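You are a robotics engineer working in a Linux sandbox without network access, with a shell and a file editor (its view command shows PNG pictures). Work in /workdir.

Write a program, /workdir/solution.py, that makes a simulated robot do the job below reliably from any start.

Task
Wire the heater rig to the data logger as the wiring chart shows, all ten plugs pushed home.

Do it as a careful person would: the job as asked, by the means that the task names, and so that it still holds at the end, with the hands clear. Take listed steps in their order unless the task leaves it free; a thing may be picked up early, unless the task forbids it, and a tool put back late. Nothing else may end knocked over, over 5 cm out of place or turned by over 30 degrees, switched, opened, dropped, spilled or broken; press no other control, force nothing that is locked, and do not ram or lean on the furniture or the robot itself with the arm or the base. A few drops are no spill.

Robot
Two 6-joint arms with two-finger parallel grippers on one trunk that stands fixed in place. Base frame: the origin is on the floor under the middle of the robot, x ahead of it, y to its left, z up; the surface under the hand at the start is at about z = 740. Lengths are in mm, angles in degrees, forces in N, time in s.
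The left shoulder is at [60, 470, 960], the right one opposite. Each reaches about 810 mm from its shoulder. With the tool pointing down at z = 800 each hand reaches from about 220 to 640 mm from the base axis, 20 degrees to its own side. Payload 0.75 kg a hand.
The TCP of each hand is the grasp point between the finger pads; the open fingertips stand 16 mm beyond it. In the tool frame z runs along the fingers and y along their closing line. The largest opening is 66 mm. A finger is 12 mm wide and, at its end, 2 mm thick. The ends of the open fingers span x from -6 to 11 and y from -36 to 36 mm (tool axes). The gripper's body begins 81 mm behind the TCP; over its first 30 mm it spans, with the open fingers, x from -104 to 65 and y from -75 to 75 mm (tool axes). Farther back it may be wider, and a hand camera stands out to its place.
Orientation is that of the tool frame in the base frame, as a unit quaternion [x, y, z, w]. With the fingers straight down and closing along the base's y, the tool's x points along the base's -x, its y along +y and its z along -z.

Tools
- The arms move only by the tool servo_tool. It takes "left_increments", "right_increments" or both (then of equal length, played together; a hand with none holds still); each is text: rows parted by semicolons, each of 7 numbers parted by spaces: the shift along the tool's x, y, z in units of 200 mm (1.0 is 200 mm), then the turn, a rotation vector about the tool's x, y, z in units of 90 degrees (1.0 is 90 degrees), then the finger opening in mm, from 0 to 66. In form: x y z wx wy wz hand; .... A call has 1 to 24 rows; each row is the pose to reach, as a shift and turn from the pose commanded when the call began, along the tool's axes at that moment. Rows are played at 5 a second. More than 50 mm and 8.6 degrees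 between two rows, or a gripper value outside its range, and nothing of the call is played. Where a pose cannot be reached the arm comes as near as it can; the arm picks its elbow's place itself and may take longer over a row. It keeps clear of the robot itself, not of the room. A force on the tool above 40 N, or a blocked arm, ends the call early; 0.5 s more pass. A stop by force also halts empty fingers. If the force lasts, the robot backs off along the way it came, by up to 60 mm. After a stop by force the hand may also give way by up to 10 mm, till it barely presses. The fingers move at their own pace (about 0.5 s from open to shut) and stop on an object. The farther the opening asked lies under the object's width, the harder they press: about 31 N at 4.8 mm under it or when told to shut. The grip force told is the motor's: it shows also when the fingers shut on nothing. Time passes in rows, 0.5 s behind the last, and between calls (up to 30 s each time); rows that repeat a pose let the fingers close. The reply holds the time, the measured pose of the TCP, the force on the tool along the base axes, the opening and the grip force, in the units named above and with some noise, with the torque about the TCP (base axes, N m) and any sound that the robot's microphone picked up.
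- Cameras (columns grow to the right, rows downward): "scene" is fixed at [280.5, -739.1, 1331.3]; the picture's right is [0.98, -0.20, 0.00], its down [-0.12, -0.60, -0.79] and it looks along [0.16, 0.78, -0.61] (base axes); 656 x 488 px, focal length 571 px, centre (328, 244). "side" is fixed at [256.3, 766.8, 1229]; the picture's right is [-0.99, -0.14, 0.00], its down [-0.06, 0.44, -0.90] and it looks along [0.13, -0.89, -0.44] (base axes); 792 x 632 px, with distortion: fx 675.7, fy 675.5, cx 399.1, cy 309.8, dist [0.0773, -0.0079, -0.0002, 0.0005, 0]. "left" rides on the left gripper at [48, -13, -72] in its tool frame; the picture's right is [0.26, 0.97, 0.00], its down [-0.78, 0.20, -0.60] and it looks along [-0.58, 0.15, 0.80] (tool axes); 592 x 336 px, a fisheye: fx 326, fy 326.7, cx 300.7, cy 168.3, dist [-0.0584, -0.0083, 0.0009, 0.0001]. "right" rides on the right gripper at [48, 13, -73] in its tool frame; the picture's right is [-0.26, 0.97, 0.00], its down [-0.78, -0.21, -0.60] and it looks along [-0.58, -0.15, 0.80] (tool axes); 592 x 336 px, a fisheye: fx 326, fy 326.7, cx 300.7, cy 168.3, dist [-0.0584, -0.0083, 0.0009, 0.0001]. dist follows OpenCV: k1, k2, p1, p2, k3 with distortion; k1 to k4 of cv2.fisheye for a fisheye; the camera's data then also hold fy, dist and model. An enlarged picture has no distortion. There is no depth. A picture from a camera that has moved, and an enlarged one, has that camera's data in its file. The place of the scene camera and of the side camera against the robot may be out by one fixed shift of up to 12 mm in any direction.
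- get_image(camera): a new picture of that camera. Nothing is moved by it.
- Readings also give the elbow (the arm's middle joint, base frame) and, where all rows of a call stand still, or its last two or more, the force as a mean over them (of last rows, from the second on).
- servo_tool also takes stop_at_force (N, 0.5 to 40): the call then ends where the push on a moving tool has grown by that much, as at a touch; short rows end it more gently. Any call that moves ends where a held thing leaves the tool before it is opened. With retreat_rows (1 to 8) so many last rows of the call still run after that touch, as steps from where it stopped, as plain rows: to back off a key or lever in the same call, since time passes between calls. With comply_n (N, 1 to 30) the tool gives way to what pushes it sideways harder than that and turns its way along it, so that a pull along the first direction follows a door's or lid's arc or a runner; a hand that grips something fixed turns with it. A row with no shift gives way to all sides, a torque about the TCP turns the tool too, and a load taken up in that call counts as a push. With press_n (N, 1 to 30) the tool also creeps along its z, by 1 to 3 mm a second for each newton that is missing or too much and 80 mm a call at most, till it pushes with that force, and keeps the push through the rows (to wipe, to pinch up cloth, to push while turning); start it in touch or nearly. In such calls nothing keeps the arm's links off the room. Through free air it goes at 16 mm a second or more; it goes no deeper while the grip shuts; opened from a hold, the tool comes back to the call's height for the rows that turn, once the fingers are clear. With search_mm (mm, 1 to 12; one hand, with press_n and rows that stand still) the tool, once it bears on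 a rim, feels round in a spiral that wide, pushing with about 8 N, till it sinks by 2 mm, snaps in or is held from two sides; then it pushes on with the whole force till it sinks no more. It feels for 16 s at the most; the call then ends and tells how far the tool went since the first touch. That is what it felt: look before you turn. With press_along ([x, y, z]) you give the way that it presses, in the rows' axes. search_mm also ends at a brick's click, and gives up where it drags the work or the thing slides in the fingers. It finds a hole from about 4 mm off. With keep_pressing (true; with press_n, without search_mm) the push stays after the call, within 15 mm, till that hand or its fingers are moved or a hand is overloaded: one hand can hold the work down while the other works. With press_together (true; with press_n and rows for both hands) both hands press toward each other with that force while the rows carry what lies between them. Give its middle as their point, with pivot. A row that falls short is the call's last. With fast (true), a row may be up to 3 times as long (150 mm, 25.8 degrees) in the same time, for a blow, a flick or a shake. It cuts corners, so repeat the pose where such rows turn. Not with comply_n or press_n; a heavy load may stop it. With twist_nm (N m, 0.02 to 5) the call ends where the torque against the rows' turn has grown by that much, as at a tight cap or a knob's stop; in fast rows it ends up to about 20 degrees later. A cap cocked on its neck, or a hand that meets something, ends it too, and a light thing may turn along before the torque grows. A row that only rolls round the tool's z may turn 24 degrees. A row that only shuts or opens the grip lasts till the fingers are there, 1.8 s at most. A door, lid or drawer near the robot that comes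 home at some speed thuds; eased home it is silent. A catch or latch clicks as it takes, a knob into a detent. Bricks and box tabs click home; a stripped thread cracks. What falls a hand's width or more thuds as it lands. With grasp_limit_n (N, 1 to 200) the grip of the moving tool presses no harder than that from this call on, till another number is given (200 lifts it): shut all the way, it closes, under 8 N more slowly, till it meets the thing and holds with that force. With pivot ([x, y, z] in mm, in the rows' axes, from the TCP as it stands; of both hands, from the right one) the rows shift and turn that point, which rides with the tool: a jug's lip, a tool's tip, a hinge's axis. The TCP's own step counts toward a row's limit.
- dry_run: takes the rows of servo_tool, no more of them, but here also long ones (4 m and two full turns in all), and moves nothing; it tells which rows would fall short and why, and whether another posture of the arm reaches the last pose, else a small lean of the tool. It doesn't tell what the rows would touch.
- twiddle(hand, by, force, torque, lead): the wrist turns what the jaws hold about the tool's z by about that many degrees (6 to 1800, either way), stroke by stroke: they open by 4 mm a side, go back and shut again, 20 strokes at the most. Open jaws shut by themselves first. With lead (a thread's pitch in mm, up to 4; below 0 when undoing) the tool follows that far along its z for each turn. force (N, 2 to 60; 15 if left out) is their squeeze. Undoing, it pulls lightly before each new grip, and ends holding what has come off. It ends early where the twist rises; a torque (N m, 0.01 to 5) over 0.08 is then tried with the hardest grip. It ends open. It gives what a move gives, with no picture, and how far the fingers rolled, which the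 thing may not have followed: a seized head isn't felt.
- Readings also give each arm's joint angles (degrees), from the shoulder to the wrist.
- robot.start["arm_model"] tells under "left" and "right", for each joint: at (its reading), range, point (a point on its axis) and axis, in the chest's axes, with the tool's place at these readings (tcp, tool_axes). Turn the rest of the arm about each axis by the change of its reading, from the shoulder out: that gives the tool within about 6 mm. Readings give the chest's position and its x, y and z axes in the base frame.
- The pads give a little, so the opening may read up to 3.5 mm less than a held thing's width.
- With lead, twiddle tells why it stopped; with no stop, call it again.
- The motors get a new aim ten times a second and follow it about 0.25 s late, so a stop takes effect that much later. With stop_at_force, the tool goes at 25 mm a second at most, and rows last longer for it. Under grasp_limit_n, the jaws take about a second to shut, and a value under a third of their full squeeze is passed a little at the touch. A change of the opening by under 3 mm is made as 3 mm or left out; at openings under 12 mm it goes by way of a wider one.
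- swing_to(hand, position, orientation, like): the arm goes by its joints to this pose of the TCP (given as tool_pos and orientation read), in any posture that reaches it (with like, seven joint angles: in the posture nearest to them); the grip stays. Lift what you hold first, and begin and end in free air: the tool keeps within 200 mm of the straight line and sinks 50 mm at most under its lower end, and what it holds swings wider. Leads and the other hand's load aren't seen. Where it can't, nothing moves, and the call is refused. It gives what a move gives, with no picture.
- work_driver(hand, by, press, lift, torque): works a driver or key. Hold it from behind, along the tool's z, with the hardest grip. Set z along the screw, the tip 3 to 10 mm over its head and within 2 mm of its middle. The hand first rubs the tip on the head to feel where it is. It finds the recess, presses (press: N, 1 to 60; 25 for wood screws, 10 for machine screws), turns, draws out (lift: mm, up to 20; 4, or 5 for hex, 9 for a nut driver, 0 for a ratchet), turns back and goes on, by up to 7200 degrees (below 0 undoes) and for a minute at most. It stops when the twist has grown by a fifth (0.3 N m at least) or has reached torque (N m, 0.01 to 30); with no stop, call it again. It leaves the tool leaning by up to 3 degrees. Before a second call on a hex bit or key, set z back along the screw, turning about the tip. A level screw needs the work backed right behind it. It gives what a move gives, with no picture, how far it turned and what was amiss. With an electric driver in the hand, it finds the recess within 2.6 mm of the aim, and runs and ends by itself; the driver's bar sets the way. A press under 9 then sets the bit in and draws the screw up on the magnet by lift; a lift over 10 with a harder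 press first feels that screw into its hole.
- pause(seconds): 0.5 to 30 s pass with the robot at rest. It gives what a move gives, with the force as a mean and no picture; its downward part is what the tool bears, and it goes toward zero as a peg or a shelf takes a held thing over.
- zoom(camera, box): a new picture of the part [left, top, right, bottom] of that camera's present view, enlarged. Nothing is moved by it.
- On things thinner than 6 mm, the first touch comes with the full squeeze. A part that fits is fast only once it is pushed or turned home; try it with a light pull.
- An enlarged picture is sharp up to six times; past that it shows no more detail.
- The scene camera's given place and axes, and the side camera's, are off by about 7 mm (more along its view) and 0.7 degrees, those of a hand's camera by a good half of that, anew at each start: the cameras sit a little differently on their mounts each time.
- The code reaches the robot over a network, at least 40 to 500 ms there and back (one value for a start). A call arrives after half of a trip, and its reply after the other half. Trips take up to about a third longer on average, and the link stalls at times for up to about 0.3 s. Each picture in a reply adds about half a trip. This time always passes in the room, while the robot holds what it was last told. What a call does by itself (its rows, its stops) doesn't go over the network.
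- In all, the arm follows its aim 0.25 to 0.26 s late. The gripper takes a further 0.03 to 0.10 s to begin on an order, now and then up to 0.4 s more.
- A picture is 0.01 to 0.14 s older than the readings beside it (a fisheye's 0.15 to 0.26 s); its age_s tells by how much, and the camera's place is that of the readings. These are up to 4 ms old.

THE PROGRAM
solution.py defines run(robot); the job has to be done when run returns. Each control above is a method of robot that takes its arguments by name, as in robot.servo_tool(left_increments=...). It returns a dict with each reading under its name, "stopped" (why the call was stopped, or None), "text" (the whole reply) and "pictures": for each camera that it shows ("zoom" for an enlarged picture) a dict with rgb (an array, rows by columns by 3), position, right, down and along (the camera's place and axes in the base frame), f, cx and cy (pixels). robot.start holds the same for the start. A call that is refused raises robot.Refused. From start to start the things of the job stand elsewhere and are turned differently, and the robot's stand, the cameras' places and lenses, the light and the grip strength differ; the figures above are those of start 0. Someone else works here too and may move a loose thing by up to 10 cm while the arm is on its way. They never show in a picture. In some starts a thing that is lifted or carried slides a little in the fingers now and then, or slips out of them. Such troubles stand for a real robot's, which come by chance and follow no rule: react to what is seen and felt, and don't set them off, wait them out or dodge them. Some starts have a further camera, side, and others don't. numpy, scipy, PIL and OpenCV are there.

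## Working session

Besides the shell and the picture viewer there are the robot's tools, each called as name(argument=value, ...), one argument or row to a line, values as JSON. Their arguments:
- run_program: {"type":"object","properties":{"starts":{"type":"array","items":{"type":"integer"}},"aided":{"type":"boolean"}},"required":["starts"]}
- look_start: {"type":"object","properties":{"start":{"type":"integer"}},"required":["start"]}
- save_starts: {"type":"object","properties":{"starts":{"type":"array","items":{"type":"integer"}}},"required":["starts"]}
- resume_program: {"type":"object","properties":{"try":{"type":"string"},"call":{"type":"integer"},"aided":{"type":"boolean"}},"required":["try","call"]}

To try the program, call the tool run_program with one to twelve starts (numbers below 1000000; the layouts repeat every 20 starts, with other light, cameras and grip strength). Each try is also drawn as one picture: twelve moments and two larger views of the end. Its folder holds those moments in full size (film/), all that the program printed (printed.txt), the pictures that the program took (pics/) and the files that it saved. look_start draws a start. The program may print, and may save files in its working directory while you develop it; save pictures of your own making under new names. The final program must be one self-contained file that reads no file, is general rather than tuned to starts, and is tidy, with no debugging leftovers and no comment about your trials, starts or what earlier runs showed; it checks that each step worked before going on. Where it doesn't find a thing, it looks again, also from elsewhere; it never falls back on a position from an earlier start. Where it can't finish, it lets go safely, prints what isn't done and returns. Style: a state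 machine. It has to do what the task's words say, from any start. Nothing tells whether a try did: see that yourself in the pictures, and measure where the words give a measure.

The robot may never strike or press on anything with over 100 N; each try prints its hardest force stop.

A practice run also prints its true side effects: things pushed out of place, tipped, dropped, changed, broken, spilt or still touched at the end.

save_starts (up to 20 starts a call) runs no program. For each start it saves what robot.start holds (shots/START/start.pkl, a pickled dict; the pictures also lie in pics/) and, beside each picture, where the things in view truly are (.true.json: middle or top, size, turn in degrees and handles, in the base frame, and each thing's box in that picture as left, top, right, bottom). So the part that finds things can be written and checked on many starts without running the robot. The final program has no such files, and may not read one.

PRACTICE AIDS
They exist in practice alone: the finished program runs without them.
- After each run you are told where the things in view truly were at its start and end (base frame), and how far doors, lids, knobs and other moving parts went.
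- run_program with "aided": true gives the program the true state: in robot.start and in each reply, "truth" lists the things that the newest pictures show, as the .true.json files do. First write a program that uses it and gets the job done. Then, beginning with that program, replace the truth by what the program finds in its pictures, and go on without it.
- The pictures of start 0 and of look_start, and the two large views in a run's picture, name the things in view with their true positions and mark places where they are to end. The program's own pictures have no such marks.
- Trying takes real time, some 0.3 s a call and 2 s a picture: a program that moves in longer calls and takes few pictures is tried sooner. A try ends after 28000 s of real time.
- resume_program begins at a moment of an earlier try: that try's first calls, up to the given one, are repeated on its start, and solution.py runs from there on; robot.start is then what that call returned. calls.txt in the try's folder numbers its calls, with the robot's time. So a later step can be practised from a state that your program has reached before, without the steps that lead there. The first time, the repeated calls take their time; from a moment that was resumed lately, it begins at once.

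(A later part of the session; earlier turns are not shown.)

```bash
cd /workdir && head -n 480 src/k_job.py
```

```text
# ---------------------------------------------------------------- the job

WIRING = (("BASE", "CH 2"), ("FIN", "CH 3"), ("AIR", "CH 1"), ("HEATER", "24 V"), ("FAN", "TACHO"))
LEAD_LENGTH = 500.0
CABLE_LENGTH = 445.0
FEELING_PUSHES = ((9, -1.2), (16, 2.5))
FIRM_PUSHES = (21, 25, 29, 33)
HOME_GAP = 2.3
SETBACKS_PER_LEAD = 16
SETBACKS_IN_ALL = 60
TOP_VIEWS = ((90, -30), (60, -25), (90, -15), (30, -15), (0, -5), (-30, 10))
SOCKET_VIEWS = ((0, -5), (-25, 0), (25, 0), (-40, 10))


class End:
    """One plug of a lead, with its socket and the hand that brings it there."""

    def __init__(self, hand, panel, label):
        self.hand, self.panel, self.label = hand, panel, label
        self.index = panel.labels.index(label)
        self.kind = panel.shapes[self.index]
        self.plug = None
        self.in_hand = None
        self.entered = self.home = False
        self.face, self.roll = panel.pose, 0.0
        self.poor_grips = []
        self.troubles = self.uncoverings = self.pushes = 0

    @property
    def held(self):
        return self.in_hand is not None

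    @property
    def loose(self):
        return not self.held and not self.entered

    @property
    def socket(self):
        return self.face @ self.panel.socket(self.index)

    @property
    def seat(self):
        """The plug's pose when it is home."""
        return self.socket @ frame(roll=self.roll)

    def tool_at(self, depth, y=0.0, z=0.0):
        """The tool's pose at which the tips of the pins are so deep in the socket."""
        way = self.face[:3, :3] @ [depth - self.kind.pin_length, y, z]
        return shift(*way) @ self.seat @ inv(self.in_hand)

    def tips(self):
        """Where the tips of the pins are from the mouth of the socket."""
        return apply(inv(self.socket) @ self.hand.pose @ self.in_hand, [self.kind.pin_length, 0, 0])

    def overhangs(self, plug):
        """Whether this plug, once home, would keep the fingers from one that lies on the bench."""
        x, y, _ = apply(inv(self.socket), plug.middle)
        return -78 < x < 10 and abs(y) < 65


class Lead:
    def __init__(self, ends):
        self.ends, self.kind = ends, ends[0].kind
        self.setbacks = 0
        self.span = norm(ends[0].socket[:3, 3] - ends[1].socket[:3, 3])
        self.loop_depth = np.sqrt(2 * (CABLE_LENGTH / np.pi) ** 2 - (self.span / 2) ** 2)

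    def __str__(self):
        return " to ".join(end.label for end in self.ends)

    @property
    def done(self):
        return all(end.home for end in self.ends)

    @property
    def begun(self):
        return any(end.entered for end in self.ends)

    @property
    def open(self):
        return not self.done and self.setbacks < SETBACKS_PER_LEAD

    def other(self, end):
        return self.ends[1 - self.ends.index(end)]

    def crowds(self, plug):
        """How near the loop that this lead will make comes to a plug on the bench, from 0 to 1."""
        a, b = (apply(end.socket, [-44, 0, 0])[:2] for end in self.ends)
        turn = np.linspace(0, np.pi, 40)[:, None]
        loop = (a + b) / 2 + (b - a) / 2 * np.cos(turn) - [self.loop_depth, 0] * np.sin(turn)
        return np.exp(-(norm(loop - plug.middle[:2]).min() / 40) ** 2)


class Job:
    """The state machine. Each state is a method that does one step and returns the next state."""

    def __init__(self, robot):
        self.robot = robot
        self.hands = [Hand(robot, "left"), Hand(robot, "right")]
        self.panels = {}
        self.leads, self.lead, self.end = [], None, None
        self.loose = {hand: [] for hand in self.hands}
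        self.setbacks = 0
        self.inspections = 0

    def run(self):
        state = self.calibrate
        while state:
            try:
                state = state()
            except (Trouble, self.robot.Refused) as trouble:
                print(f"{state.__name__}: {trouble}")
                self.setbacks += 1
                state = None if state == self.finish else self.recover

    @property
    def ends(self):
        return [end for lead in self.leads for end in lead.ends]

    @property
    def middle(self):
        """The point between the fronts of the two boxes."""
        return np.mean([panel.pose[:3, 3] for panel in self.panels.values()], 0)

    # ------------------------------------------------------------ states

    def calibrate(self):
        """Finds both boxes, and how the cameras and joints really stand."""
        play({hand: hand.route(shift(z=max(0, 960 - hand.pose[2, 3])) @ hand.pose, 26) for hand in self.hands})
        play({hand: hand.route(rest_pose(hand), 26) for hand in self.hands})
        for hand in self.hands:
            self.calibrate_camera(hand)
        self.find_panels()
        views = [view for hand in self.hands for view in self.view_panels(hand)]
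        if calibrate_arms(self.hands, list(self.panels.values()), views) > 1.5:
            raise Trouble("the views of the boxes do not agree")
        for view in sorted(views, key=lambda view: norm(view.sockets - view.eye).mean()):
            view.learn_lettering()
        self.leads = [Lead([End(hand, panel, next(label for label in pair if label in panel.labels))
                            for hand, panel in self.panels.items()]) for pair in WIRING]
        return self.survey

    def survey(self):
        """Goes on with a lead that is half in, or else finds the plugs of those that are still to be connected."""
        self.lead = next((lead for lead in self.leads if lead.open and lead.begun), None)
        if self.lead:
            return self.proceed
        if not any(lead.open for lead in self.leads):
            return self.inspect
        for hand in self.hands:
            self.loose[hand] = self.search(hand, SHAPES, self.loose[hand])
            self.withdraw(hand)
        return self.choose

    def choose(self):
        """Takes the lead that will be least in the way of the others; first has plugs moved from under its sockets."""
        leads = [lead for lead in self.leads if lead.open]
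        tethered = [(end.hand, end.kind) for lead in self.leads if lead.begun for end in lead.ends if end.loose]
        options = [(*self.harm(lead, end, plug), lead, end, plug) for lead in leads for end in lead.ends
                   if self.loose_like(lead.other(end)) and (end.hand, end.kind) not in tethered
                   for plug in self.loose_like(end)]
        if not options:
            for lead in leads:
                lead.setbacks += SETBACKS_PER_LEAD / 3
            raise Trouble("no whole lead was found")
        _, under, self.lead, self.end, plug = min(options, key=lambda option: option[0])
        for end in self.lead.ends:
            end.plug = None
        if under and self.lead.setbacks < 4:
            self.move_aside(under[0])
            return self.survey
        print(f"connecting {self.lead}")
        self.lead.ends.sort(key=lambda end: end is not self.end)
        self.claim(self.end, plug)
        return self.fetch

    def proceed(self):
        """Decides on the next step for the lead in hand."""
        if self.lead.setbacks >= SETBACKS_PER_LEAD:
            return self.give_up
        for self.end in self.lead.ends:
            if self.end.loose:
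                return self.fetch if self.end.plug else self.pair
            if not self.end.held and not self.end.home:
                return self.check
        return self.survey if self.lead.done else self.carry

    def fetch(self):
        """Picks a plug up; one that lies under a cable, cannot be gripped well or has its K down is first moved."""
        end = self.end
        picture = self.look_again(end)
        busy = clutter(picture, end.plug)
        looped = {lead.kind.cue for lead in self.leads if lead.begun}
        covered = end.uncoverings < 3 and lies_under_cable(picture, end.plug, looped)
        end.uncoverings += covered
        roll = self.roll_needed(end, picture)
        grip = self.choose_grip(end.hand, end.plug, busy, end.poor_grips, None if covered else end, roll)
        end.poor_grips.append(grip)
        if grip.firm:
            self.pick_up(end.hand, end.plug, grip, busy)
            end.in_hand, end.troubles, end.pushes = grip.held(end.plug), 0, 0
            self.locate_held(end, self.look_at_held(end), 2.0)
        else:
            self.relocate(end.hand, end.plug, grip, busy, roll)
            self.lead.setbacks += 0.5
        end.poor_grips.pop()
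        return self.proceed

    def pair(self):
        """Finds the other end of the lead in hand; among several of one kind, by which one follows a tug."""
        end, first = self.end, self.lead.other(self.end)
        plugs, suspect, start = self.search_like(end), None, first.hand.pose
        if len(plugs) == 1 == self.count_loose(end.hand, end.kind):
            self.claim(end, plugs[0])
            return self.proceed
        for _ in range(5):
            away = unit((first.hand.pose[:3, 3] - np.mean([plug.middle for plug in plugs], 0)) * [1, 1, 0])
            with contextlib.suppress(Trouble):
                self.go(first.hand, shift(*35 * away + 18 * UP) @ first.hand.pose, first, 8.0, stop_at_force=18)
            before, plugs = plugs, self.search_like(end)
            old, new, followed = follower(before, plugs, away)
            slack = LEAD_LENGTH - norm(new.middle - first.hand.pose[:3, 3])
            print("moves", round(followed), round(slack), [round(norm((a.middle - b.middle)[:2])) for a, b in matched(before, plugs)])
            if slack > -20 and (followed > 20 and slack < 45 or followed > 5 and old is suspect):
                self.claim(end, new)
                self.go(first.hand, shift(*-25 * away) @ first.hand.pose, first, 8.0)
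                return self.proceed
            suspect = new if followed > 5 else None
        self.go(first.hand, shift(z=30) @ start, first, 12.0)
        self.end = first
        self.lead.setbacks += 2
        return self.regrip

    def carry(self):
        """Brings the held plugs in front of their sockets, both at once so that the cable stays slack."""
        held = [end for end in self.lead.ends if end.held]
        for self.end in held:
            if not self.can_plug_in(self.end):
                return self.regrip
        lifts = {end.hand: shift(0, -12 * end.hand.side, 22 - end.tips()[2]) @ end.hand.pose
                 for end in held if end.tips()[2] < 10}
        if lifts:
            play({hand: hand.route(pose, 12.0, partly=True, spare=2.0) for hand, pose in lifts.items()})
        self.end, waiting = held[0], np.clip(390 - self.lead.span, 25, 110)
        follow_ways({end.hand: plan_way(end.hand, end.tool_at(-42, waiting * end.hand.side * (end is not self.end), 22),
                                        self.blocks() + STAND, apply(end.in_hand, end.kind.outline), 16.0) for end in held})
        return self.insert

    def insert(self):
        """Steers the pins into the socket by sight, until a light push shows that they have entered."""
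        end = self.end
        move(end.hand, end.tool_at(-30, 0, 6), 8.0)
        self.sight(end)
        for y, z in ((0, 0), (0, 0), (0, 1.8), (0, -1.8), (1.8, 0), (-1.8, 0)):
            end.hand.snapped = False
            for depth in (-14, -8, -4, -4, -4):
                if not self.can_plug_in(end):
                    return self.regrip
                move(end.hand, end.tool_at(depth, y, z), 8.0 if depth < -10 else 4.0)
                self.sight(end)
                if end.tips()[0] > -6.5 and norm(end.tips()[1:] - [y, z]) < 1.3:
                    break
            move(end.hand, end.tool_at(2, y, z), 2.0, in_touch=True)
            if all(self.press(end, force) > depth and norm(end.tips()[1:]) < 3 or end.hand.snapped
                   for force, depth in FEELING_PUSHES):
                return self.push
            self.back_off(end)
        raise Trouble(f"the plug did not enter {end.label}")

    def push(self):
        """Pushes ever harder until the plug snaps home, then lets go."""
        end, hand = self.end, self.end.hand
        end.entered, end.pushes = True, end.pushes + 1
        for force in FIRM_PUSHES:
            if not hand.snapped:
                self.press(end, force, release=True)
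        play({hand: [hand.joints]}, in_touch=True, least_rows=4)
        end.home = hand.snapped and end.tips()[0] > end.kind.pin_length - 4
        print(f"{end.label}: {'snapped home' if end.home else 'pushed in, but no snap was heard'}")
        self.let_go(end)
        return self.proceed

    def check(self):
        """Looks whether a plug that has entered its socket is home; if it is only part way in, takes it again."""
        end = self.end
        self.judge_seat(end)
        if end.home or not end.entered:
            self.withdraw(end.hand)
            return self.proceed
        self.lead.setbacks += 3
        grip = Grip(20, 25, angles(end.plug.pose)[2], 4.5, 0, firm=True)
        self.approach(end.hand, end.plug, grip)
        self.take(end.hand, end.plug, grip)
        end.in_hand, end.roll = grip.held(end.plug), grip.lean
        self.sight(end)
        return self.push if end.pushes < 2 else self.pull_out

    def pull_out(self):
        """Pulls out a plug that will not go home, as something may be caught behind it, and lays it down."""
        end = self.end
        for force in (5, 12, 20, 28):
            move(end.hand, end.tool_at(-5), 3.0, hold=2, push=-force * end.face[:3, 0], release=True, in_touch=True)
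            self.sight(end)
            if end.tips()[0] < -1:
                end.entered = end.hand.snapped = False
                end.uncoverings = 0
                self.back_off(end)
                return self.regrip
        raise Trouble(f"the plug does not come out of {end.label}")

    def regrip(self):
        """Lays down a plug that sits badly in the fingers, to take it anew."""
        self.lead.setbacks += 1
        self.put_back(self.end)
        return self.proceed

    def inspect(self):
        """Looks at every plugged socket once more; whatever is not home gets another try."""
        self.inspections += 1
        for hand in self.hands:
            for end in sorted(self.ends, key=lambda end: end.index):
                if end.hand is hand and end.home:
                    self.judge_seat(end)
            self.withdraw(hand)
        if all(lead.done for lead in self.leads) or self.inspections > 2:
            return self.finish
        for lead in self.leads:
            lead.setbacks = min(lead.setbacks, SETBACKS_PER_LEAD / 2)
        return self.survey

    def recover(self):
        """After a setback: finds out what the hands still hold, gets clear, and goes on if there is hope."""
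        reply = self.robot.pause(seconds=0.8)
        for hand in self.hands:
            hand.note(reply)
        if self.setbacks > SETBACKS_IN_ALL:
            return self.finish
        for end in self.ends:
            if end.held and end.hand.gap < end.plug.shape.width - 4:
                end.plug.pose, end.in_hand = end.hand.pose @ end.in_hand, None
            elif end.held and (end.entered or end.hand.snapped):
                end.entered = True
                self.let_go(end)
            elif end.held and end.tips()[0] > -20 and norm(end.tips()[1:]) < 20:
                self.back_off(end)
        for hand in self.hands:
            if not any(end.held and end.hand is hand for end in self.ends):
                self.withdraw(hand)
        if not self.leads:
            return self.calibrate if self.setbacks < 4 else self.finish
        if not self.lead:
            return self.survey
        self.lead.setbacks += 1
        self.end.troubles += 1
        if self.end.held and self.end.troubles > 1:
            return self.regrip
        return self.proceed if any(end.plug for end in self.lead.ends) else self.survey

    def give_up(self):
        """Leaves a lead that has had too many setbacks, and turns to the others."""
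        for end in self.lead.ends:
            if end.held:
                self.put_back(end)
        return self.survey

    def finish(self):
        """Leaves the hands empty and clear, and tells what is not done."""
        undone = [str(lead) for lead in self.leads if not lead.done] if self.leads else ["all the leads"]
        print("not connected: " + ", ".join(undone) if undone else "all ten plugs are home")
        for end in self.ends:
            if end.held:
                self.put_back(end)
        for hand in self.hands:
            self.withdraw(hand)
        return None

    # ------------------------------------------------------------ getting about

    def blocks(self):
        """The boxes and the plugs in them."""
        blocks = [Block(panel.pose, *corners) for panel in self.panels.values() for corners in panel.blocks]
        return blocks + [Block.around(end.seat, end.kind) for end in self.ends if end.entered and end is not self.end]

    def obstacles(self, hand):
        """The fixed things and the other hand."""
        other = self.hands[1 - self.hands.index(hand)].pose
        return [*self.blocks(), *STAND, Block(other, (-115, -90, -260), (80, 90, -60)), Block(other, (-25, -65, -60), (25, 65, 20))]

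    def room_at(self, hand, tool, opening, bend):
        """How far the hand would be from all obstacles at a pose; below zero if it cannot get there."""
        points = apply(tool, hand_points(opening))
        room = clearance(self.obstacles(hand), points)
        if room < 0 or hand.reach(tool, bend=bend) is None or clearance(STAND, points) < 25 and not hand.allows(tool, opening):
            return -1.0
        return room

    def go(self, hand, goal, end=None, step=26.0, **options):
        """Takes a hand, and the plug that it holds, to a pose by a clear way."""
        load = apply(end.in_hand, end.kind.outline) if end else ()
        follow_ways({hand: plan_way(hand, goal, self.obstacles(hand), load, step)}, **options)

    def withdraw(self, hand):
        """Lifts an empty hand out of the work and rests it at its own side."""
        if hand.pose[2, 3] < 830:
            if hand.opening == 0:
                set_opening(hand, max(hand.gap + 8, 14))
            self.back_out(hand, 30.0, 6.0)
            self.back_out(hand, 60.0, 20.0)
        hand.opening = FULL_OPENING
        self.go(hand, rest_pose(hand))

    def back_out(self, hand, distance, step):
        """Raises the hand within the plane of its pads, and away from the boxes once it is above the plugs."""
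        pose = hand.pose
        up = unit(UP - pose[:3, 1] * pose[2, 1])
        away = 0.4 * distance * (distance > 40 and pose[0, 3] > STAND_FRONT + 130)
        goal = shift(*distance * up - [away, 0, 0]) @ pose
        play({hand: hand.route(goal, step, partly=True)})

    # ------------------------------------------------------------ calibrating

    def calibrate_camera(self, hand):
        for x, y, tilt in ((380, 330, -20), (330, 200, -25), (330, 330, -35), (300, 100, -20)):
            move(hand, hand_pose([x, y * hand.side, 930], 0, tilt), hold=2)
            if calibrate_mount(hand):
                return move(hand, rest_pose(hand))
        raise Trouble(f"the {hand.name} camera does not show the fingers clearly")

    def find_panels(self):
        """Finds each box by the colours of its sockets, and gives it to the hand on its side."""
        sightings = {panel: [] for panel in make_panels()}
        for x, y, tilt in ((350, 140, 15), (300, 60, 10), (330, 260, 20)):
            for hand in self.hands:
                move(hand, hand_pose([x, y * hand.side - 25, 920], 0, tilt), hold=2)
                picture = hand.look()
                for panel, found in sightings.items():
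                    found.append(panel.find(picture, picture.hidden))
                move(hand, rest_pose(hand))
            pairs = [pair for pair in itertools.product(*sightings.values())
                     if min(share for _, share in pair) > 0.55 and abs(pair[0][0][1, 3] - pair[1][0][1, 3]) > 200]
            if pairs:
                for panel, (pose, _) in zip(sightings, max(pairs, key=lambda pair: pair[0][1] + pair[1][1])):
                    panel.pose = frame(pose[:3, 3], angles(pose)[0])
                self.panels = dict(zip(self.hands, sorted(sightings, key=lambda panel: -panel.pose[1, 3])))
                return
        raise Trouble("the boxes were not found")

    def view_panels(self, hand):
        """Views of the hand's own box from several sides, and one of the other box."""
        own = self.panels[hand]
        other = next(panel for panel in self.panels.values() if panel is not own)
        views = []
        for panel, distance, yaw, tilt in ((own, 280, 0, -5), (own, 270, 25, 15), (own, 250, 0, 22),
                                           (own, 300, -35, 10), (other, 350, -50, 25)):
            goal = view_pose(hand, panel.pose[:3, 3], distance, yaw * hand.side, tilt)
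            try:
                move(hand, goal, hold=2)
            except OutOfReach:
                continue
            picture = hand.look(panel.pose[:3, 3], 260)
            pose, share = panel.find(picture, picture.hidden)
            if share > 0.5 and norm(pose[:3, 3] - panel.pose[:3, 3]) < 60:
                pose = panel.track(picture, pose, 1, picture.hidden, (20, 20, 20, 10, 10, 10))[0]
                views.append(PanelView(hand, panel, picture, pose))
        move(hand, rest_pose(hand))
        if len(views) < 3:
            raise Trouble(f"the {own.name} was not seen from enough sides")
        return views

    # ------------------------------------------------------------ looking for plugs

    def views_of(self, hand, point, distance, field, ways):
        """Pictures of a point, one from each of the ways (yaw and tilt) that the hand can take."""
        for yaw, tilt in ways:
            goal = view_pose(hand, point, distance, yaw * hand.side, tilt)
            room = clearance(self.obstacles(hand), apply(goal, hand_points(FULL_OPENING)))
            if room > 15 and hand.reach(goal, bend=20) is not None:
                hand.opening = FULL_OPENING
```

```bash
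cd /workdir && tail -n +481 src/k_job.py
```

```text
                try:
                    self.go(hand, goal)
                except OutOfReach:
                    continue
                yield hand.look(point, field)

    def look_down(self, hand, point, distance, field, turn=0):
        """A picture from as straight above a point as the hand gets, or from a later one of its ways."""
        return next(self.views_of(hand, point, distance, field, TOP_VIEWS[turn:] + TOP_VIEWS[:turn]), None)

    def plugs_in(self, picture, kinds):
        """The loose plugs that a picture shows."""
        patches = [apply(end.socket, [(0, y, z) for y in (-15, 15) for z in (-10, 10)]) for end in self.ends]
        taken = [apply(end.seat, end.kind.corners) for end in self.ends if end.entered]
        picture.hidden = cover(picture, patches + taken, 2)
        return [plug for kind in kinds for plug in find_plugs(picture, kind)
                if plug.middle[0] < self.middle[0] + 85 and clearance(self.blocks(), plug.middle[None]) > 3]

    def count_loose(self, hand, kind):
        return sum(end.hand is hand and end.kind is kind and end.loose for end in self.ends)

    def loose_like(self, end):
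        """The known plugs of this end's kind on its side that no end has claimed."""
        return [plug for plug in self.loose[end.hand] if plug.kind is end.kind]

    def search(self, hand, kinds, hints):
        """Looks over the hand's side of the bench until its loose plugs of these kinds are found, or all is seen."""
        x, y, _ = self.middle
        places = [(x - back, y + hand.side * out, 360, 0) for back in (75, 190) for out in (220, 370)]
        places += [(x - back, y + hand.side * out, 300, turn) for back, turn in ((60, 0), (180, 0), (120, 3), (0, 3))
                   for out in (80, 200, 320, 440)]
        counts = {kind: self.count_loose(hand, kind) for kind in kinds}
        hints = [hint.middle[:2] for hint in hints if counts.get(hint.kind)]
        found = []

        def missing():
            return [kind for kind, count in counts.items() if sum(plug.kind is kind for plug in found) < count]

        while missing() and (hints or places):
            if hints:
                near = [hint for hint in hints if (np.abs(hint - hints[0]) < (130, 190)).all()]
                place = (*(np.min(near, 0) + np.max(near, 0)) / 2, 340, 0)
                hints = [hint for hint in hints[1:] if (np.abs(hint - place[:2]) > (50, 100)).any()]
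            else:
                place = places.pop(0)
            picture = self.look_down(hand, np.array([*place[:2], TABLE_Z]), place[2], 1.05 * place[2], place[3])
            if picture:
                seen = [plug for plug in self.plugs_in(picture, missing())
                        if hand.side * (plug.middle[1] - y + 200 * plug.pose[1, 0]) > -20]
                found = [plug for kind in counts for plug in merged(p for p in found + seen if p.kind is kind)]
        return [plug for kind, count in counts.items() for plug in [p for p in found if p.kind is kind][:count]]

    def search_like(self, end):
        """Finds anew the loose plugs of this end's kind on its side."""
        known = self.loose_like(end)
        found = self.search(end.hand, [end.kind], [end.plug] * bool(end.plug) + known)
        if not found:
            raise Trouble(f"no {end.kind.name} plug was found")
        self.loose[end.hand] = [plug for plug in self.loose[end.hand] if plug not in known] + found
        return found

    def claim(self, end, plug):
        end.plug, end.poor_grips = plug, []
        self.loose[end.hand].remove(plug)

    def look_again(self, end):
        """A near view of an end's plug; if that is not where it was, it is searched for."""
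        for turn in (0, 0, 1, 3):
            picture = self.look_down(end.hand, np.array([*end.plug.middle[:2], TABLE_Z + 7]), 270, 230, turn)
            others = self.loose_like(end)
            for plug in self.plugs_in(picture, [end.kind]) if picture else []:
                away = norm((plug.middle - end.plug.middle)[:2])
                if away < 40 and all(norm(plug.middle - other.middle) > away for other in others):
                    end.plug = plug
                    return picture
            pairs = matched(others + [end.plug], self.search_like(end))
            for old, new in pairs:
                if old is end.plug and len(pairs) > len(others):
                    self.loose[end.hand].remove(new)
                    end.plug = new
        raise Trouble(f"the plug for {end.label} was not found")

    def roll_needed(self, end, picture):
        """The way (1 or -1) in which a plug has to be rolled to bring its K up, or 0."""
        plug = end.plug
        if end.kind is not THERMOCOUPLE or plug.shape is plug.kind and plug.shows_mark(picture):
            return 0
        if plug.shape is plug.kind:
            return 1 if len(end.poor_grips) % 2 else -1
        ways = sorted(((yaw, 10) for yaw in range(-60, 91, 30)),
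                      key=lambda way: abs(np.cos(np.radians(way[0] * end.hand.side - angles(plug.pose)[0]))))
        for view in self.views_of(end.hand, plug.middle, 220, 130, ways):
            plug.pose = best_fit(view, plug.shape, nearby(plug.pose, 4), 2, (3, 2, 1), (3, 3, 3, 3, 3, 3))[0]
            seen = np.sign(apply(inv(plug.pose), view.eye)[1])
            return seen if plug.shows_mark(view, 90 * seen) else -seen
        return 1

    def judge_seat(self, end):
        """Looks steeply down on an end's socket and notes whether its plug is in it, and whether it is home."""
        self.end, shape, colours = end, end.plug.shape, []
        bodies = [apply(other.seat, other.kind.outline) for other in self.ends if other.entered]
        for picture in self.views_of(end.hand, apply(end.socket, [-12, 0, 0]), 195, 120, SOCKET_VIEWS):
            face, count = end.panel.track(picture, end.panel.pose, 4, cover(picture, bodies), (3, 3, 3, 0.5, 0.5, 0.5))
            socket = face @ end.panel.socket(end.index)
            pose, share = plug_in_socket(picture, shape, socket)
            gap = -apply(inv(socket), pose[:3, 3])[0]
            top = cue_grid(picture, socket, np.arange(-32, -12, 2), (-3, 0, 3), shape.height / 2, shape.cue)
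            colours.append(np.mean(top > picture.levels[shape.cue]))
            print(end.label, "gap", round(gap, 1), round(share, 2), count, round(colours[-1], 2))
            if count > 18 and share > (0.45 if gap < HOME_GAP else 0.55):
                end.plug.pose, end.face, end.home = pose, face, gap < HOME_GAP
                return
        if not end.home or max(colours, default=1) < 0.3:
            end.entered = end.home = False

    # ------------------------------------------------------------ handling plugs

    def harm(self, lead, end, plug):
        """How much it would hinder the rest to begin this lead with this plug, and the plugs under its sockets."""
        mate = min(self.loose_like(lead.other(end)), key=lambda other: abs(norm(other.middle - plug.middle) - LEAD_LENGTH))
        rest = [other for hand in self.hands for other in self.loose[hand] if other not in (plug, mate)]
        under = [other for other in rest if any(each.overhangs(other) for each in lead.ends)]
        room = self.middle[0] - (plug.middle[0] + mate.middle[0]) / 2
        deeper = lead.loop_depth - min(other.loop_depth for other in self.leads if other.open and other.kind is lead.kind)
        outward = abs(plug.middle[1] - self.middle[1]) - abs(mate.middle[1] - self.middle[1])
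        crowding = sum(lead.crowds(other) for other in rest)
        return 2.5 * len(under) + 0.5 * crowding + room / 70 + deeper / 50 + 0.1 * np.sign(outward), under

    def choose_roll(self, end, in_hand):
        """The least roll about its axis with which the hand can push a plug home that it holds so, or None."""
        for roll in (0,) if end.kind is THERMOCOUPLE else (0, 10, 18, 26, 34):
            tool = end.socket @ frame(roll=-roll * end.hand.side) @ inv(in_hand)
            room = clearance(self.blocks(), apply(tool, hand_points(end.kind.width + 9)))
            if room > 2 and end.hand.reach(tool, bend=40) is not None:
                return -roll * end.hand.side
        return None

    def can_plug_in(self, end):
        """Whether the plug sits in the fingers so that it can be pushed home; sets the roll for that."""
        roll = self.choose_roll(end, end.in_hand)
        end.roll = end.roll if roll is None else roll
        return roll is not None

    def choose_grip(self, hand, plug, busy, poor_grips=(), end=None, roll=0):
        """The best grip that the hand can reach; a firm one only if an end is given and can be plugged in with it."""
        neighbours = [Block.around(other.pose, other.shape) for other in self.loose[hand]
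                      if 12 < norm(other.middle - plug.middle) < 120]
        options = []
        for grip in GRIPS:
            cost = grip.cost(plug, busy) if (grip.can_roll(plug, roll) if roll else end or not grip.firm) else None
            if cost is not None:
                options.append((cost + sum(map(grip.resembles, poor_grips)), grip))
        best, rolls = (np.inf, None), {}
        for cost, grip in sorted(options, key=lambda option: option[0]):
            if cost >= best[0]:
                break
            tool, opening = grip.place(plug)[0], grip.opening(plug)
            cost += np.clip(2.5 - clearance(neighbours, apply(tool, hand_points(opening))), 0, 6)
            room = self.room_at(hand, tool, opening, 25) if cost < best[0] else -1
            cost += 0.25 * max(0.0, 5 - room)
            if room < 2.0 * grip.firm or cost >= best[0]:
                continue
            if grip.firm and (grip.along, grip.tilt) not in rolls:
                rolls[grip.along, grip.tilt] = self.choose_roll(end, grip.held(plug))
            if not grip.firm or rolls[grip.along, grip.tilt] is not None:
                best = cost, grip
        if best[1] is None:
            raise Trouble(f"the {plug.kind.name} plug lies where the fingers cannot get at it")
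        print(f"grip {best[0]:.1f} {list(vars(best[1]).values())} roll {roll}", plug.middle, angles(plug.pose))
        return best[1]

    def pick_up(self, hand, plug, grip, busy):
        self.approach(hand, plug, grip)
        self.take(hand, plug, grip)
        self.lift(hand, plug, grip, busy)

    def approach(self, hand, plug, grip):
        """Brings the open fingers just above a plug, and checks its place from there."""
        hand.opening = grip.opening(plug)
        self.go(hand, grip.above(plug, 45))
        move(hand, grip.above(plug, 21), 8.0)
        for _ in range(3):
            pose, share = best_fit(hand.look(plug.middle, 100), plug.shape, nearby(plug.pose, 6), 3, (3, 2, 1),
                                   (3, 3, 3, 4, 4, 3))
            print("near", round(share, 2), untwist(inv(plug.pose) @ pose))
            if share < 0.45:
                raise Trouble(f"the {plug.kind.name} plug is not where it was")
            plug.pose = pose
            if norm(difference(grip.above(plug, 21), hand.pose)[:2]) < 3:
                return
            move(hand, grip.above(plug, 20), 5.0)

    def take(self, hand, plug, grip):
        """Comes down over a plug and grips it."""
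        steer(hand, grip.above(plug, 10), 5.0, 1.5)
        move(hand, grip.above(plug, 0), 4.0, in_touch=True)
        sunk = difference(grip.above(plug, 0), hand.pose)[2]
        if abs(sunk) > 1.2 and sunk > -4:
            move(hand, shift(z=sunk) @ grip.above(plug, 0), 4.0, in_touch=True)
        print('down', round(sunk, 1), difference(grip.above(plug, 0), hand.pose)[:3], hand.force)
        set_opening(hand, 0)
        hand.snapped = False
        if not -3.5 - grip.by_boot < hand.gap - grip.width(plug) < 0.8 + 2 * (not grip.firm):
            raise Trouble(f"the fingers closed to {hand.gap:.1f} mm on the {plug.kind.name} plug")

    def lift(self, hand, plug, grip, busy):
        """Lifts a gripped plug; it is first drawn out from under a cable that lies across it."""
        ahead = np.arange(-grip.along + 6, plug.kind.pin_length, 2.0)
        if all(busy(apply(plug.pose, [(x, side * (plug.shape.width / 2 + 3), 3) for x in ahead])).max() > 0.6
               for side in (1, -1)):
            back = grip.along + plug.kind.pin_length + 4
            goal = shift(*4 * UP - back * unit(plug.pose[:3, 0] * [1, 1, 0])) @ hand.pose
            play({hand: hand.route(goal, 6.0, partly=True, spare=3.5)})
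        self.back_out(hand, 24.0, 6.0)

    def free_spot(self, hand, plug, grip, busy, roll):
        """A pose nearby in which to lay a plug down, rolled over if asked, in easy reach and clear of the sockets."""
        tethers = [(end.hand.pose[:3, 3], LEAD_LENGTH + 60) if end.held else (end.seat[:3, 3], LEAD_LENGTH - 30)
                   for end in self.lead.ends if not end.loose]
        heading, roll = angles(plug.pose)[0], roll * (72 if plug.shape is plug.kind else 42)
        turns = (0, np.clip(wrap(65 * hand.side - heading), -60, 60))
        height = TABLE_Z - apply(frame(roll=roll), plug.shape.corners)[:, 2].min()
        spread = [(x, y, -4) for x in np.arange(-44, 20, 2.5) for y in np.arange(-27, 28, 2.5)]
        options = []
        for x, y, turn in itertools.product(np.arange(-130, 81, 10), np.arange(-60, 101, 10) * hand.side, turns):
            spot = Lying(plug.kind, plug.shape, frame([*plug.pose[:2, 3] + (x, y), TABLE_Z + 6.5], heading + turn))
            taut = max([0, *(norm(spot.middle - anchor) - length for anchor, length in tethers)])
            on_bench = min(plug.middle[0], self.middle[0] - 190) < spot.middle[0] < self.middle[0] - 45
            if on_bench and (roll or np.hypot(x, y) > 35) and not any(end.overhangs(spot) for end in self.ends):
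                crowd = np.sqrt(busy(apply(spot.pose, spread)).mean())
                options.append((3 * crowd + np.hypot(x, y) / 150 + taut / 10 + 0.3 * (turn != 0), spot))
        for _, spot in sorted(options, key=lambda option: option[0]):
            pose = frame([*spot.pose[:2, 3], height + 2], angles(spot.pose)[0], roll=roll)
            if all(self.room_at(hand, tool, 36, 35) > 4 for tool in (GRIPS[0].place(spot)[0], pose @ inv(grip.held(plug)))):
                return pose
        raise Trouble(f"there is no free spot for the {plug.kind.name} plug")

    def relocate(self, hand, plug, grip, busy, roll=0):
        """Moves a plug to a free spot; a hand that holds the other end of the lead first gives it slack."""
        spot = self.free_spot(hand, plug, grip, busy, roll)
        print("spot", spot[:3, 3], angles(spot))
        for end in self.lead.ends:
            way = (spot[:3, 3] - end.hand.pose[:3, 3]) * [1, 1, 0]
            if end.held and norm(way) > LEAD_LENGTH - 10:
                goal = shift(*unit(way) * (norm(way) - LEAD_LENGTH + 10) + 10 * UP) @ end.hand.pose
                play({end.hand: end.hand.route(goal, 12.0, partly=True, spare=3.5)})
        self.pick_up(hand, plug, grip, busy)
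        opening = grip.opening(plug) + 2
        tool = above_bench(spot @ inv(grip.held(plug)), opening, 0.5)
        self.go(hand, shift(z=20) @ tool, step=10.0)
        move(hand, tool, 5.0, in_touch=True)
        set_opening(hand, opening)
        plug.pose = spot
        self.back_out(hand, 30.0, 6.0)
        self.back_out(hand, 60.0, 20.0)

    def move_aside(self, plug):
        """Moves a plug of another lead from under the sockets."""
        hand = next(hand for hand in self.hands if plug in self.loose[hand])
        self.lead.setbacks += 1
        picture = self.look_down(hand, plug.middle, 270, 230)
        for seen in self.plugs_in(picture, [plug.kind]) if picture else []:
            if norm(seen.middle - plug.middle) < 20:
                plug.pose, plug.shape = seen.pose, seen.shape
                busy = clutter(picture, plug)
                return self.relocate(hand, plug, self.choose_grip(hand, plug, busy), busy)

    def put_back(self, end):
        """Lays the held plug on the bench, clear of the boxes, or else right where it is."""
        hand, pose = end.hand, end.hand.pose @ end.in_hand
        for out in () if end.entered else (0, 40, 90, None):
            if out is None:
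                play({hand: hand.route(shift(z=TABLE_Z + 14 - pose[2, 3]) @ hand.pose, 5.0, partly=True)}, in_touch=True)
                break
            place = min(pose[0, 3], end.face[0, 3] - 85), pose[1, 3] + out * hand.side, TABLE_Z + 11
            tool = above_bench(frame(place, angles(pose)[0]) @ inv(end.in_hand), 36, 4.0)
            with contextlib.suppress(OutOfReach):
                self.go(hand, shift(z=35) @ tool, end, 12.0)
                move(hand, tool, 6.0, in_touch=True)
                break
        self.let_go(end)

    def let_go(self, end):
        end.plug.pose, end.in_hand = end.hand.pose @ end.in_hand, None
        set_opening(end.hand, end.plug.shape.width + 8)
        self.withdraw(end.hand)

    def back_off(self, end):
        """Draws the held plug straight back from its socket."""
        move(end.hand, shift(*-8 * end.face[:3, 0]) @ end.hand.pose, 2.0, in_touch=True)
        move(end.hand, end.tool_at(-24), 5.0)

    def look_at_held(self, end):
        return end.hand.look(apply(end.hand.pose @ end.in_hand, [0, 0, 5]), 105)

    def locate_held(self, end, picture, doubt):
        """Measures where the plug sits in the fingers, searching more widely if it has slid."""
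        tool, plug = end.hand.pose, end.plug
        if end.hand.gap < plug.shape.width - 4:
            raise Trouble(f"the plug for {end.label} is no longer in the fingers")
        expected = tool @ lined_up(end.in_hand, plug.shape)
        either_way = doubt > 1 and plug.kind is not THERMOCOUPLE
        fits = [(*shape.fit(picture, tool @ end.in_hand, (1 + doubt, 1.5, 1), hidden=picture.hidden, prior=expected,
                            spread=(doubt, 0.5, doubt, 4, 1 + 2 * doubt, 1)), shape)
                for shape in ((plug.kind, plug.kind.sideways) if either_way else (plug.shape,))]
        pose, share, shape = max(fits, key=lambda fit: fit[1] + 0.05 * (fit[2] is plug.kind))
        if share < 0.6:
            guesses = [expected @ frame([x - 20, 0, z], pitch=pitch, roll=roll) @ shift(20) for roll in (0, -12, 12)
                       for x in range(-14, 15, 2) for z in range(-8, 9, 2) for pitch in range(-36, 37, 6)]
            wide = best_fit(picture, shape, guesses, 6, (3, 2, 1), (3, 0.5, 3, 4, 8, 1))
            print("wide", round(share, 2), round(wide[1], 2))
            if wide[1] > share + 0.12:
                pose, share = wide
        if share < 0.3:
            raise Trouble(f"the plug for {end.label} is not seen in the fingers")
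        slid = untwist(inv(tool @ end.in_hand) @ pose)
        if np.abs(slid).max() > 2.5: print("slid", slid)
        end.in_hand, plug.shape = inv(tool) @ pose, shape
        end.share = share

    def sight(self, end):
        """Measures the held plug and the face of the box in one picture."""
        picture = self.look_at_held(end)
        self.locate_held(end, picture, 0.7)
        bodies = [apply(end.hand.pose @ end.in_hand, end.plug.shape.outline)]
        bodies += [apply(other.seat, other.kind.outline) for other in self.ends if other.entered and other is not end]
        face, count = end.panel.track(picture, end.face, 3, cover(picture, bodies), (2, 3, 3, 0.5, 0.5, 0.5))
        if count > 18:
            known, seen = ((pose @ end.panel.socket(end.index))[:3, 3] for pose in (end.panel.pose, face))
            ray = unit(known - picture.eye)
            end.face = shift(*seen - known - 0.7 * ((seen - known) @ ray) * ray) @ end.panel.pose
        print(end.label, end.tips(), round(end.share, 2), count, end.hand.force)

    def press(self, end, force, release=False):
        """Pushes the plug along its axis with this force, and gives how deep the pins then are."""
        hand = end.hand
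        goal = end.tool_at(min(end.tips()[0] + 2, end.kind.pin_length))
        try:
            move(hand, goal, 2.0, hold=3, push=force * end.face[:3, 0], release=release, in_touch=True,
                 least_rows=2 if hand.strain.any() else 4)
        except Trouble as trouble:
            if "blocked" not in str(trouble):
                raise
        self.sight(end)
        return end.tips()[0]


def rest_pose(hand):
    return hand_pose([330, 330 * hand.side, 980], 30 * hand.side, 0)


def above_bench(tool, opening, margin):
    """A tool's pose, raised if need be so that the open gripper stays so far above the bench."""
    return shift(z=max(0.0, TABLE_Z + margin - apply(tool, hand_points(opening))[:, 2].min())) @ tool


def nearby(pose, reach):
    """Poses shifted by up to so many millimetres from this one."""
    steps = np.arange(-reach, reach + 1, 2)
    return [pose @ shift(x, y) for x in steps for y in steps]


def matched(before, after):
    """Pairs the plugs of two looks so that they have moved as little as possible."""
    distances = np.array([[norm((old.middle - new.middle)[:2]) for new in after] for old in before])
    return [(before[i], after[j]) for i, j in zip(*linear_sum_assignment(np.sqrt(distances + 3)))]


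def follower(before, after, away):
    """The plug that moved most between two looks (as it was and is), and how far it alone followed a tug that way."""
    pairs = sorted(matched(before, after), key=lambda pair: -norm((pair[1].middle - pair[0].middle)[:2]))
    moves = [(new.middle - old.middle)[:2] for old, new in pairs]
    followed = moves[0] @ away[:2]
    alone = all(norm(other) < 0.4 * followed for other in moves[1:])
    return *pairs[0], followed if alone and norm(moves[0]) < min(followed / 0.6, 60) else 0.0


def run(robot):
    Job(robot).run()
```

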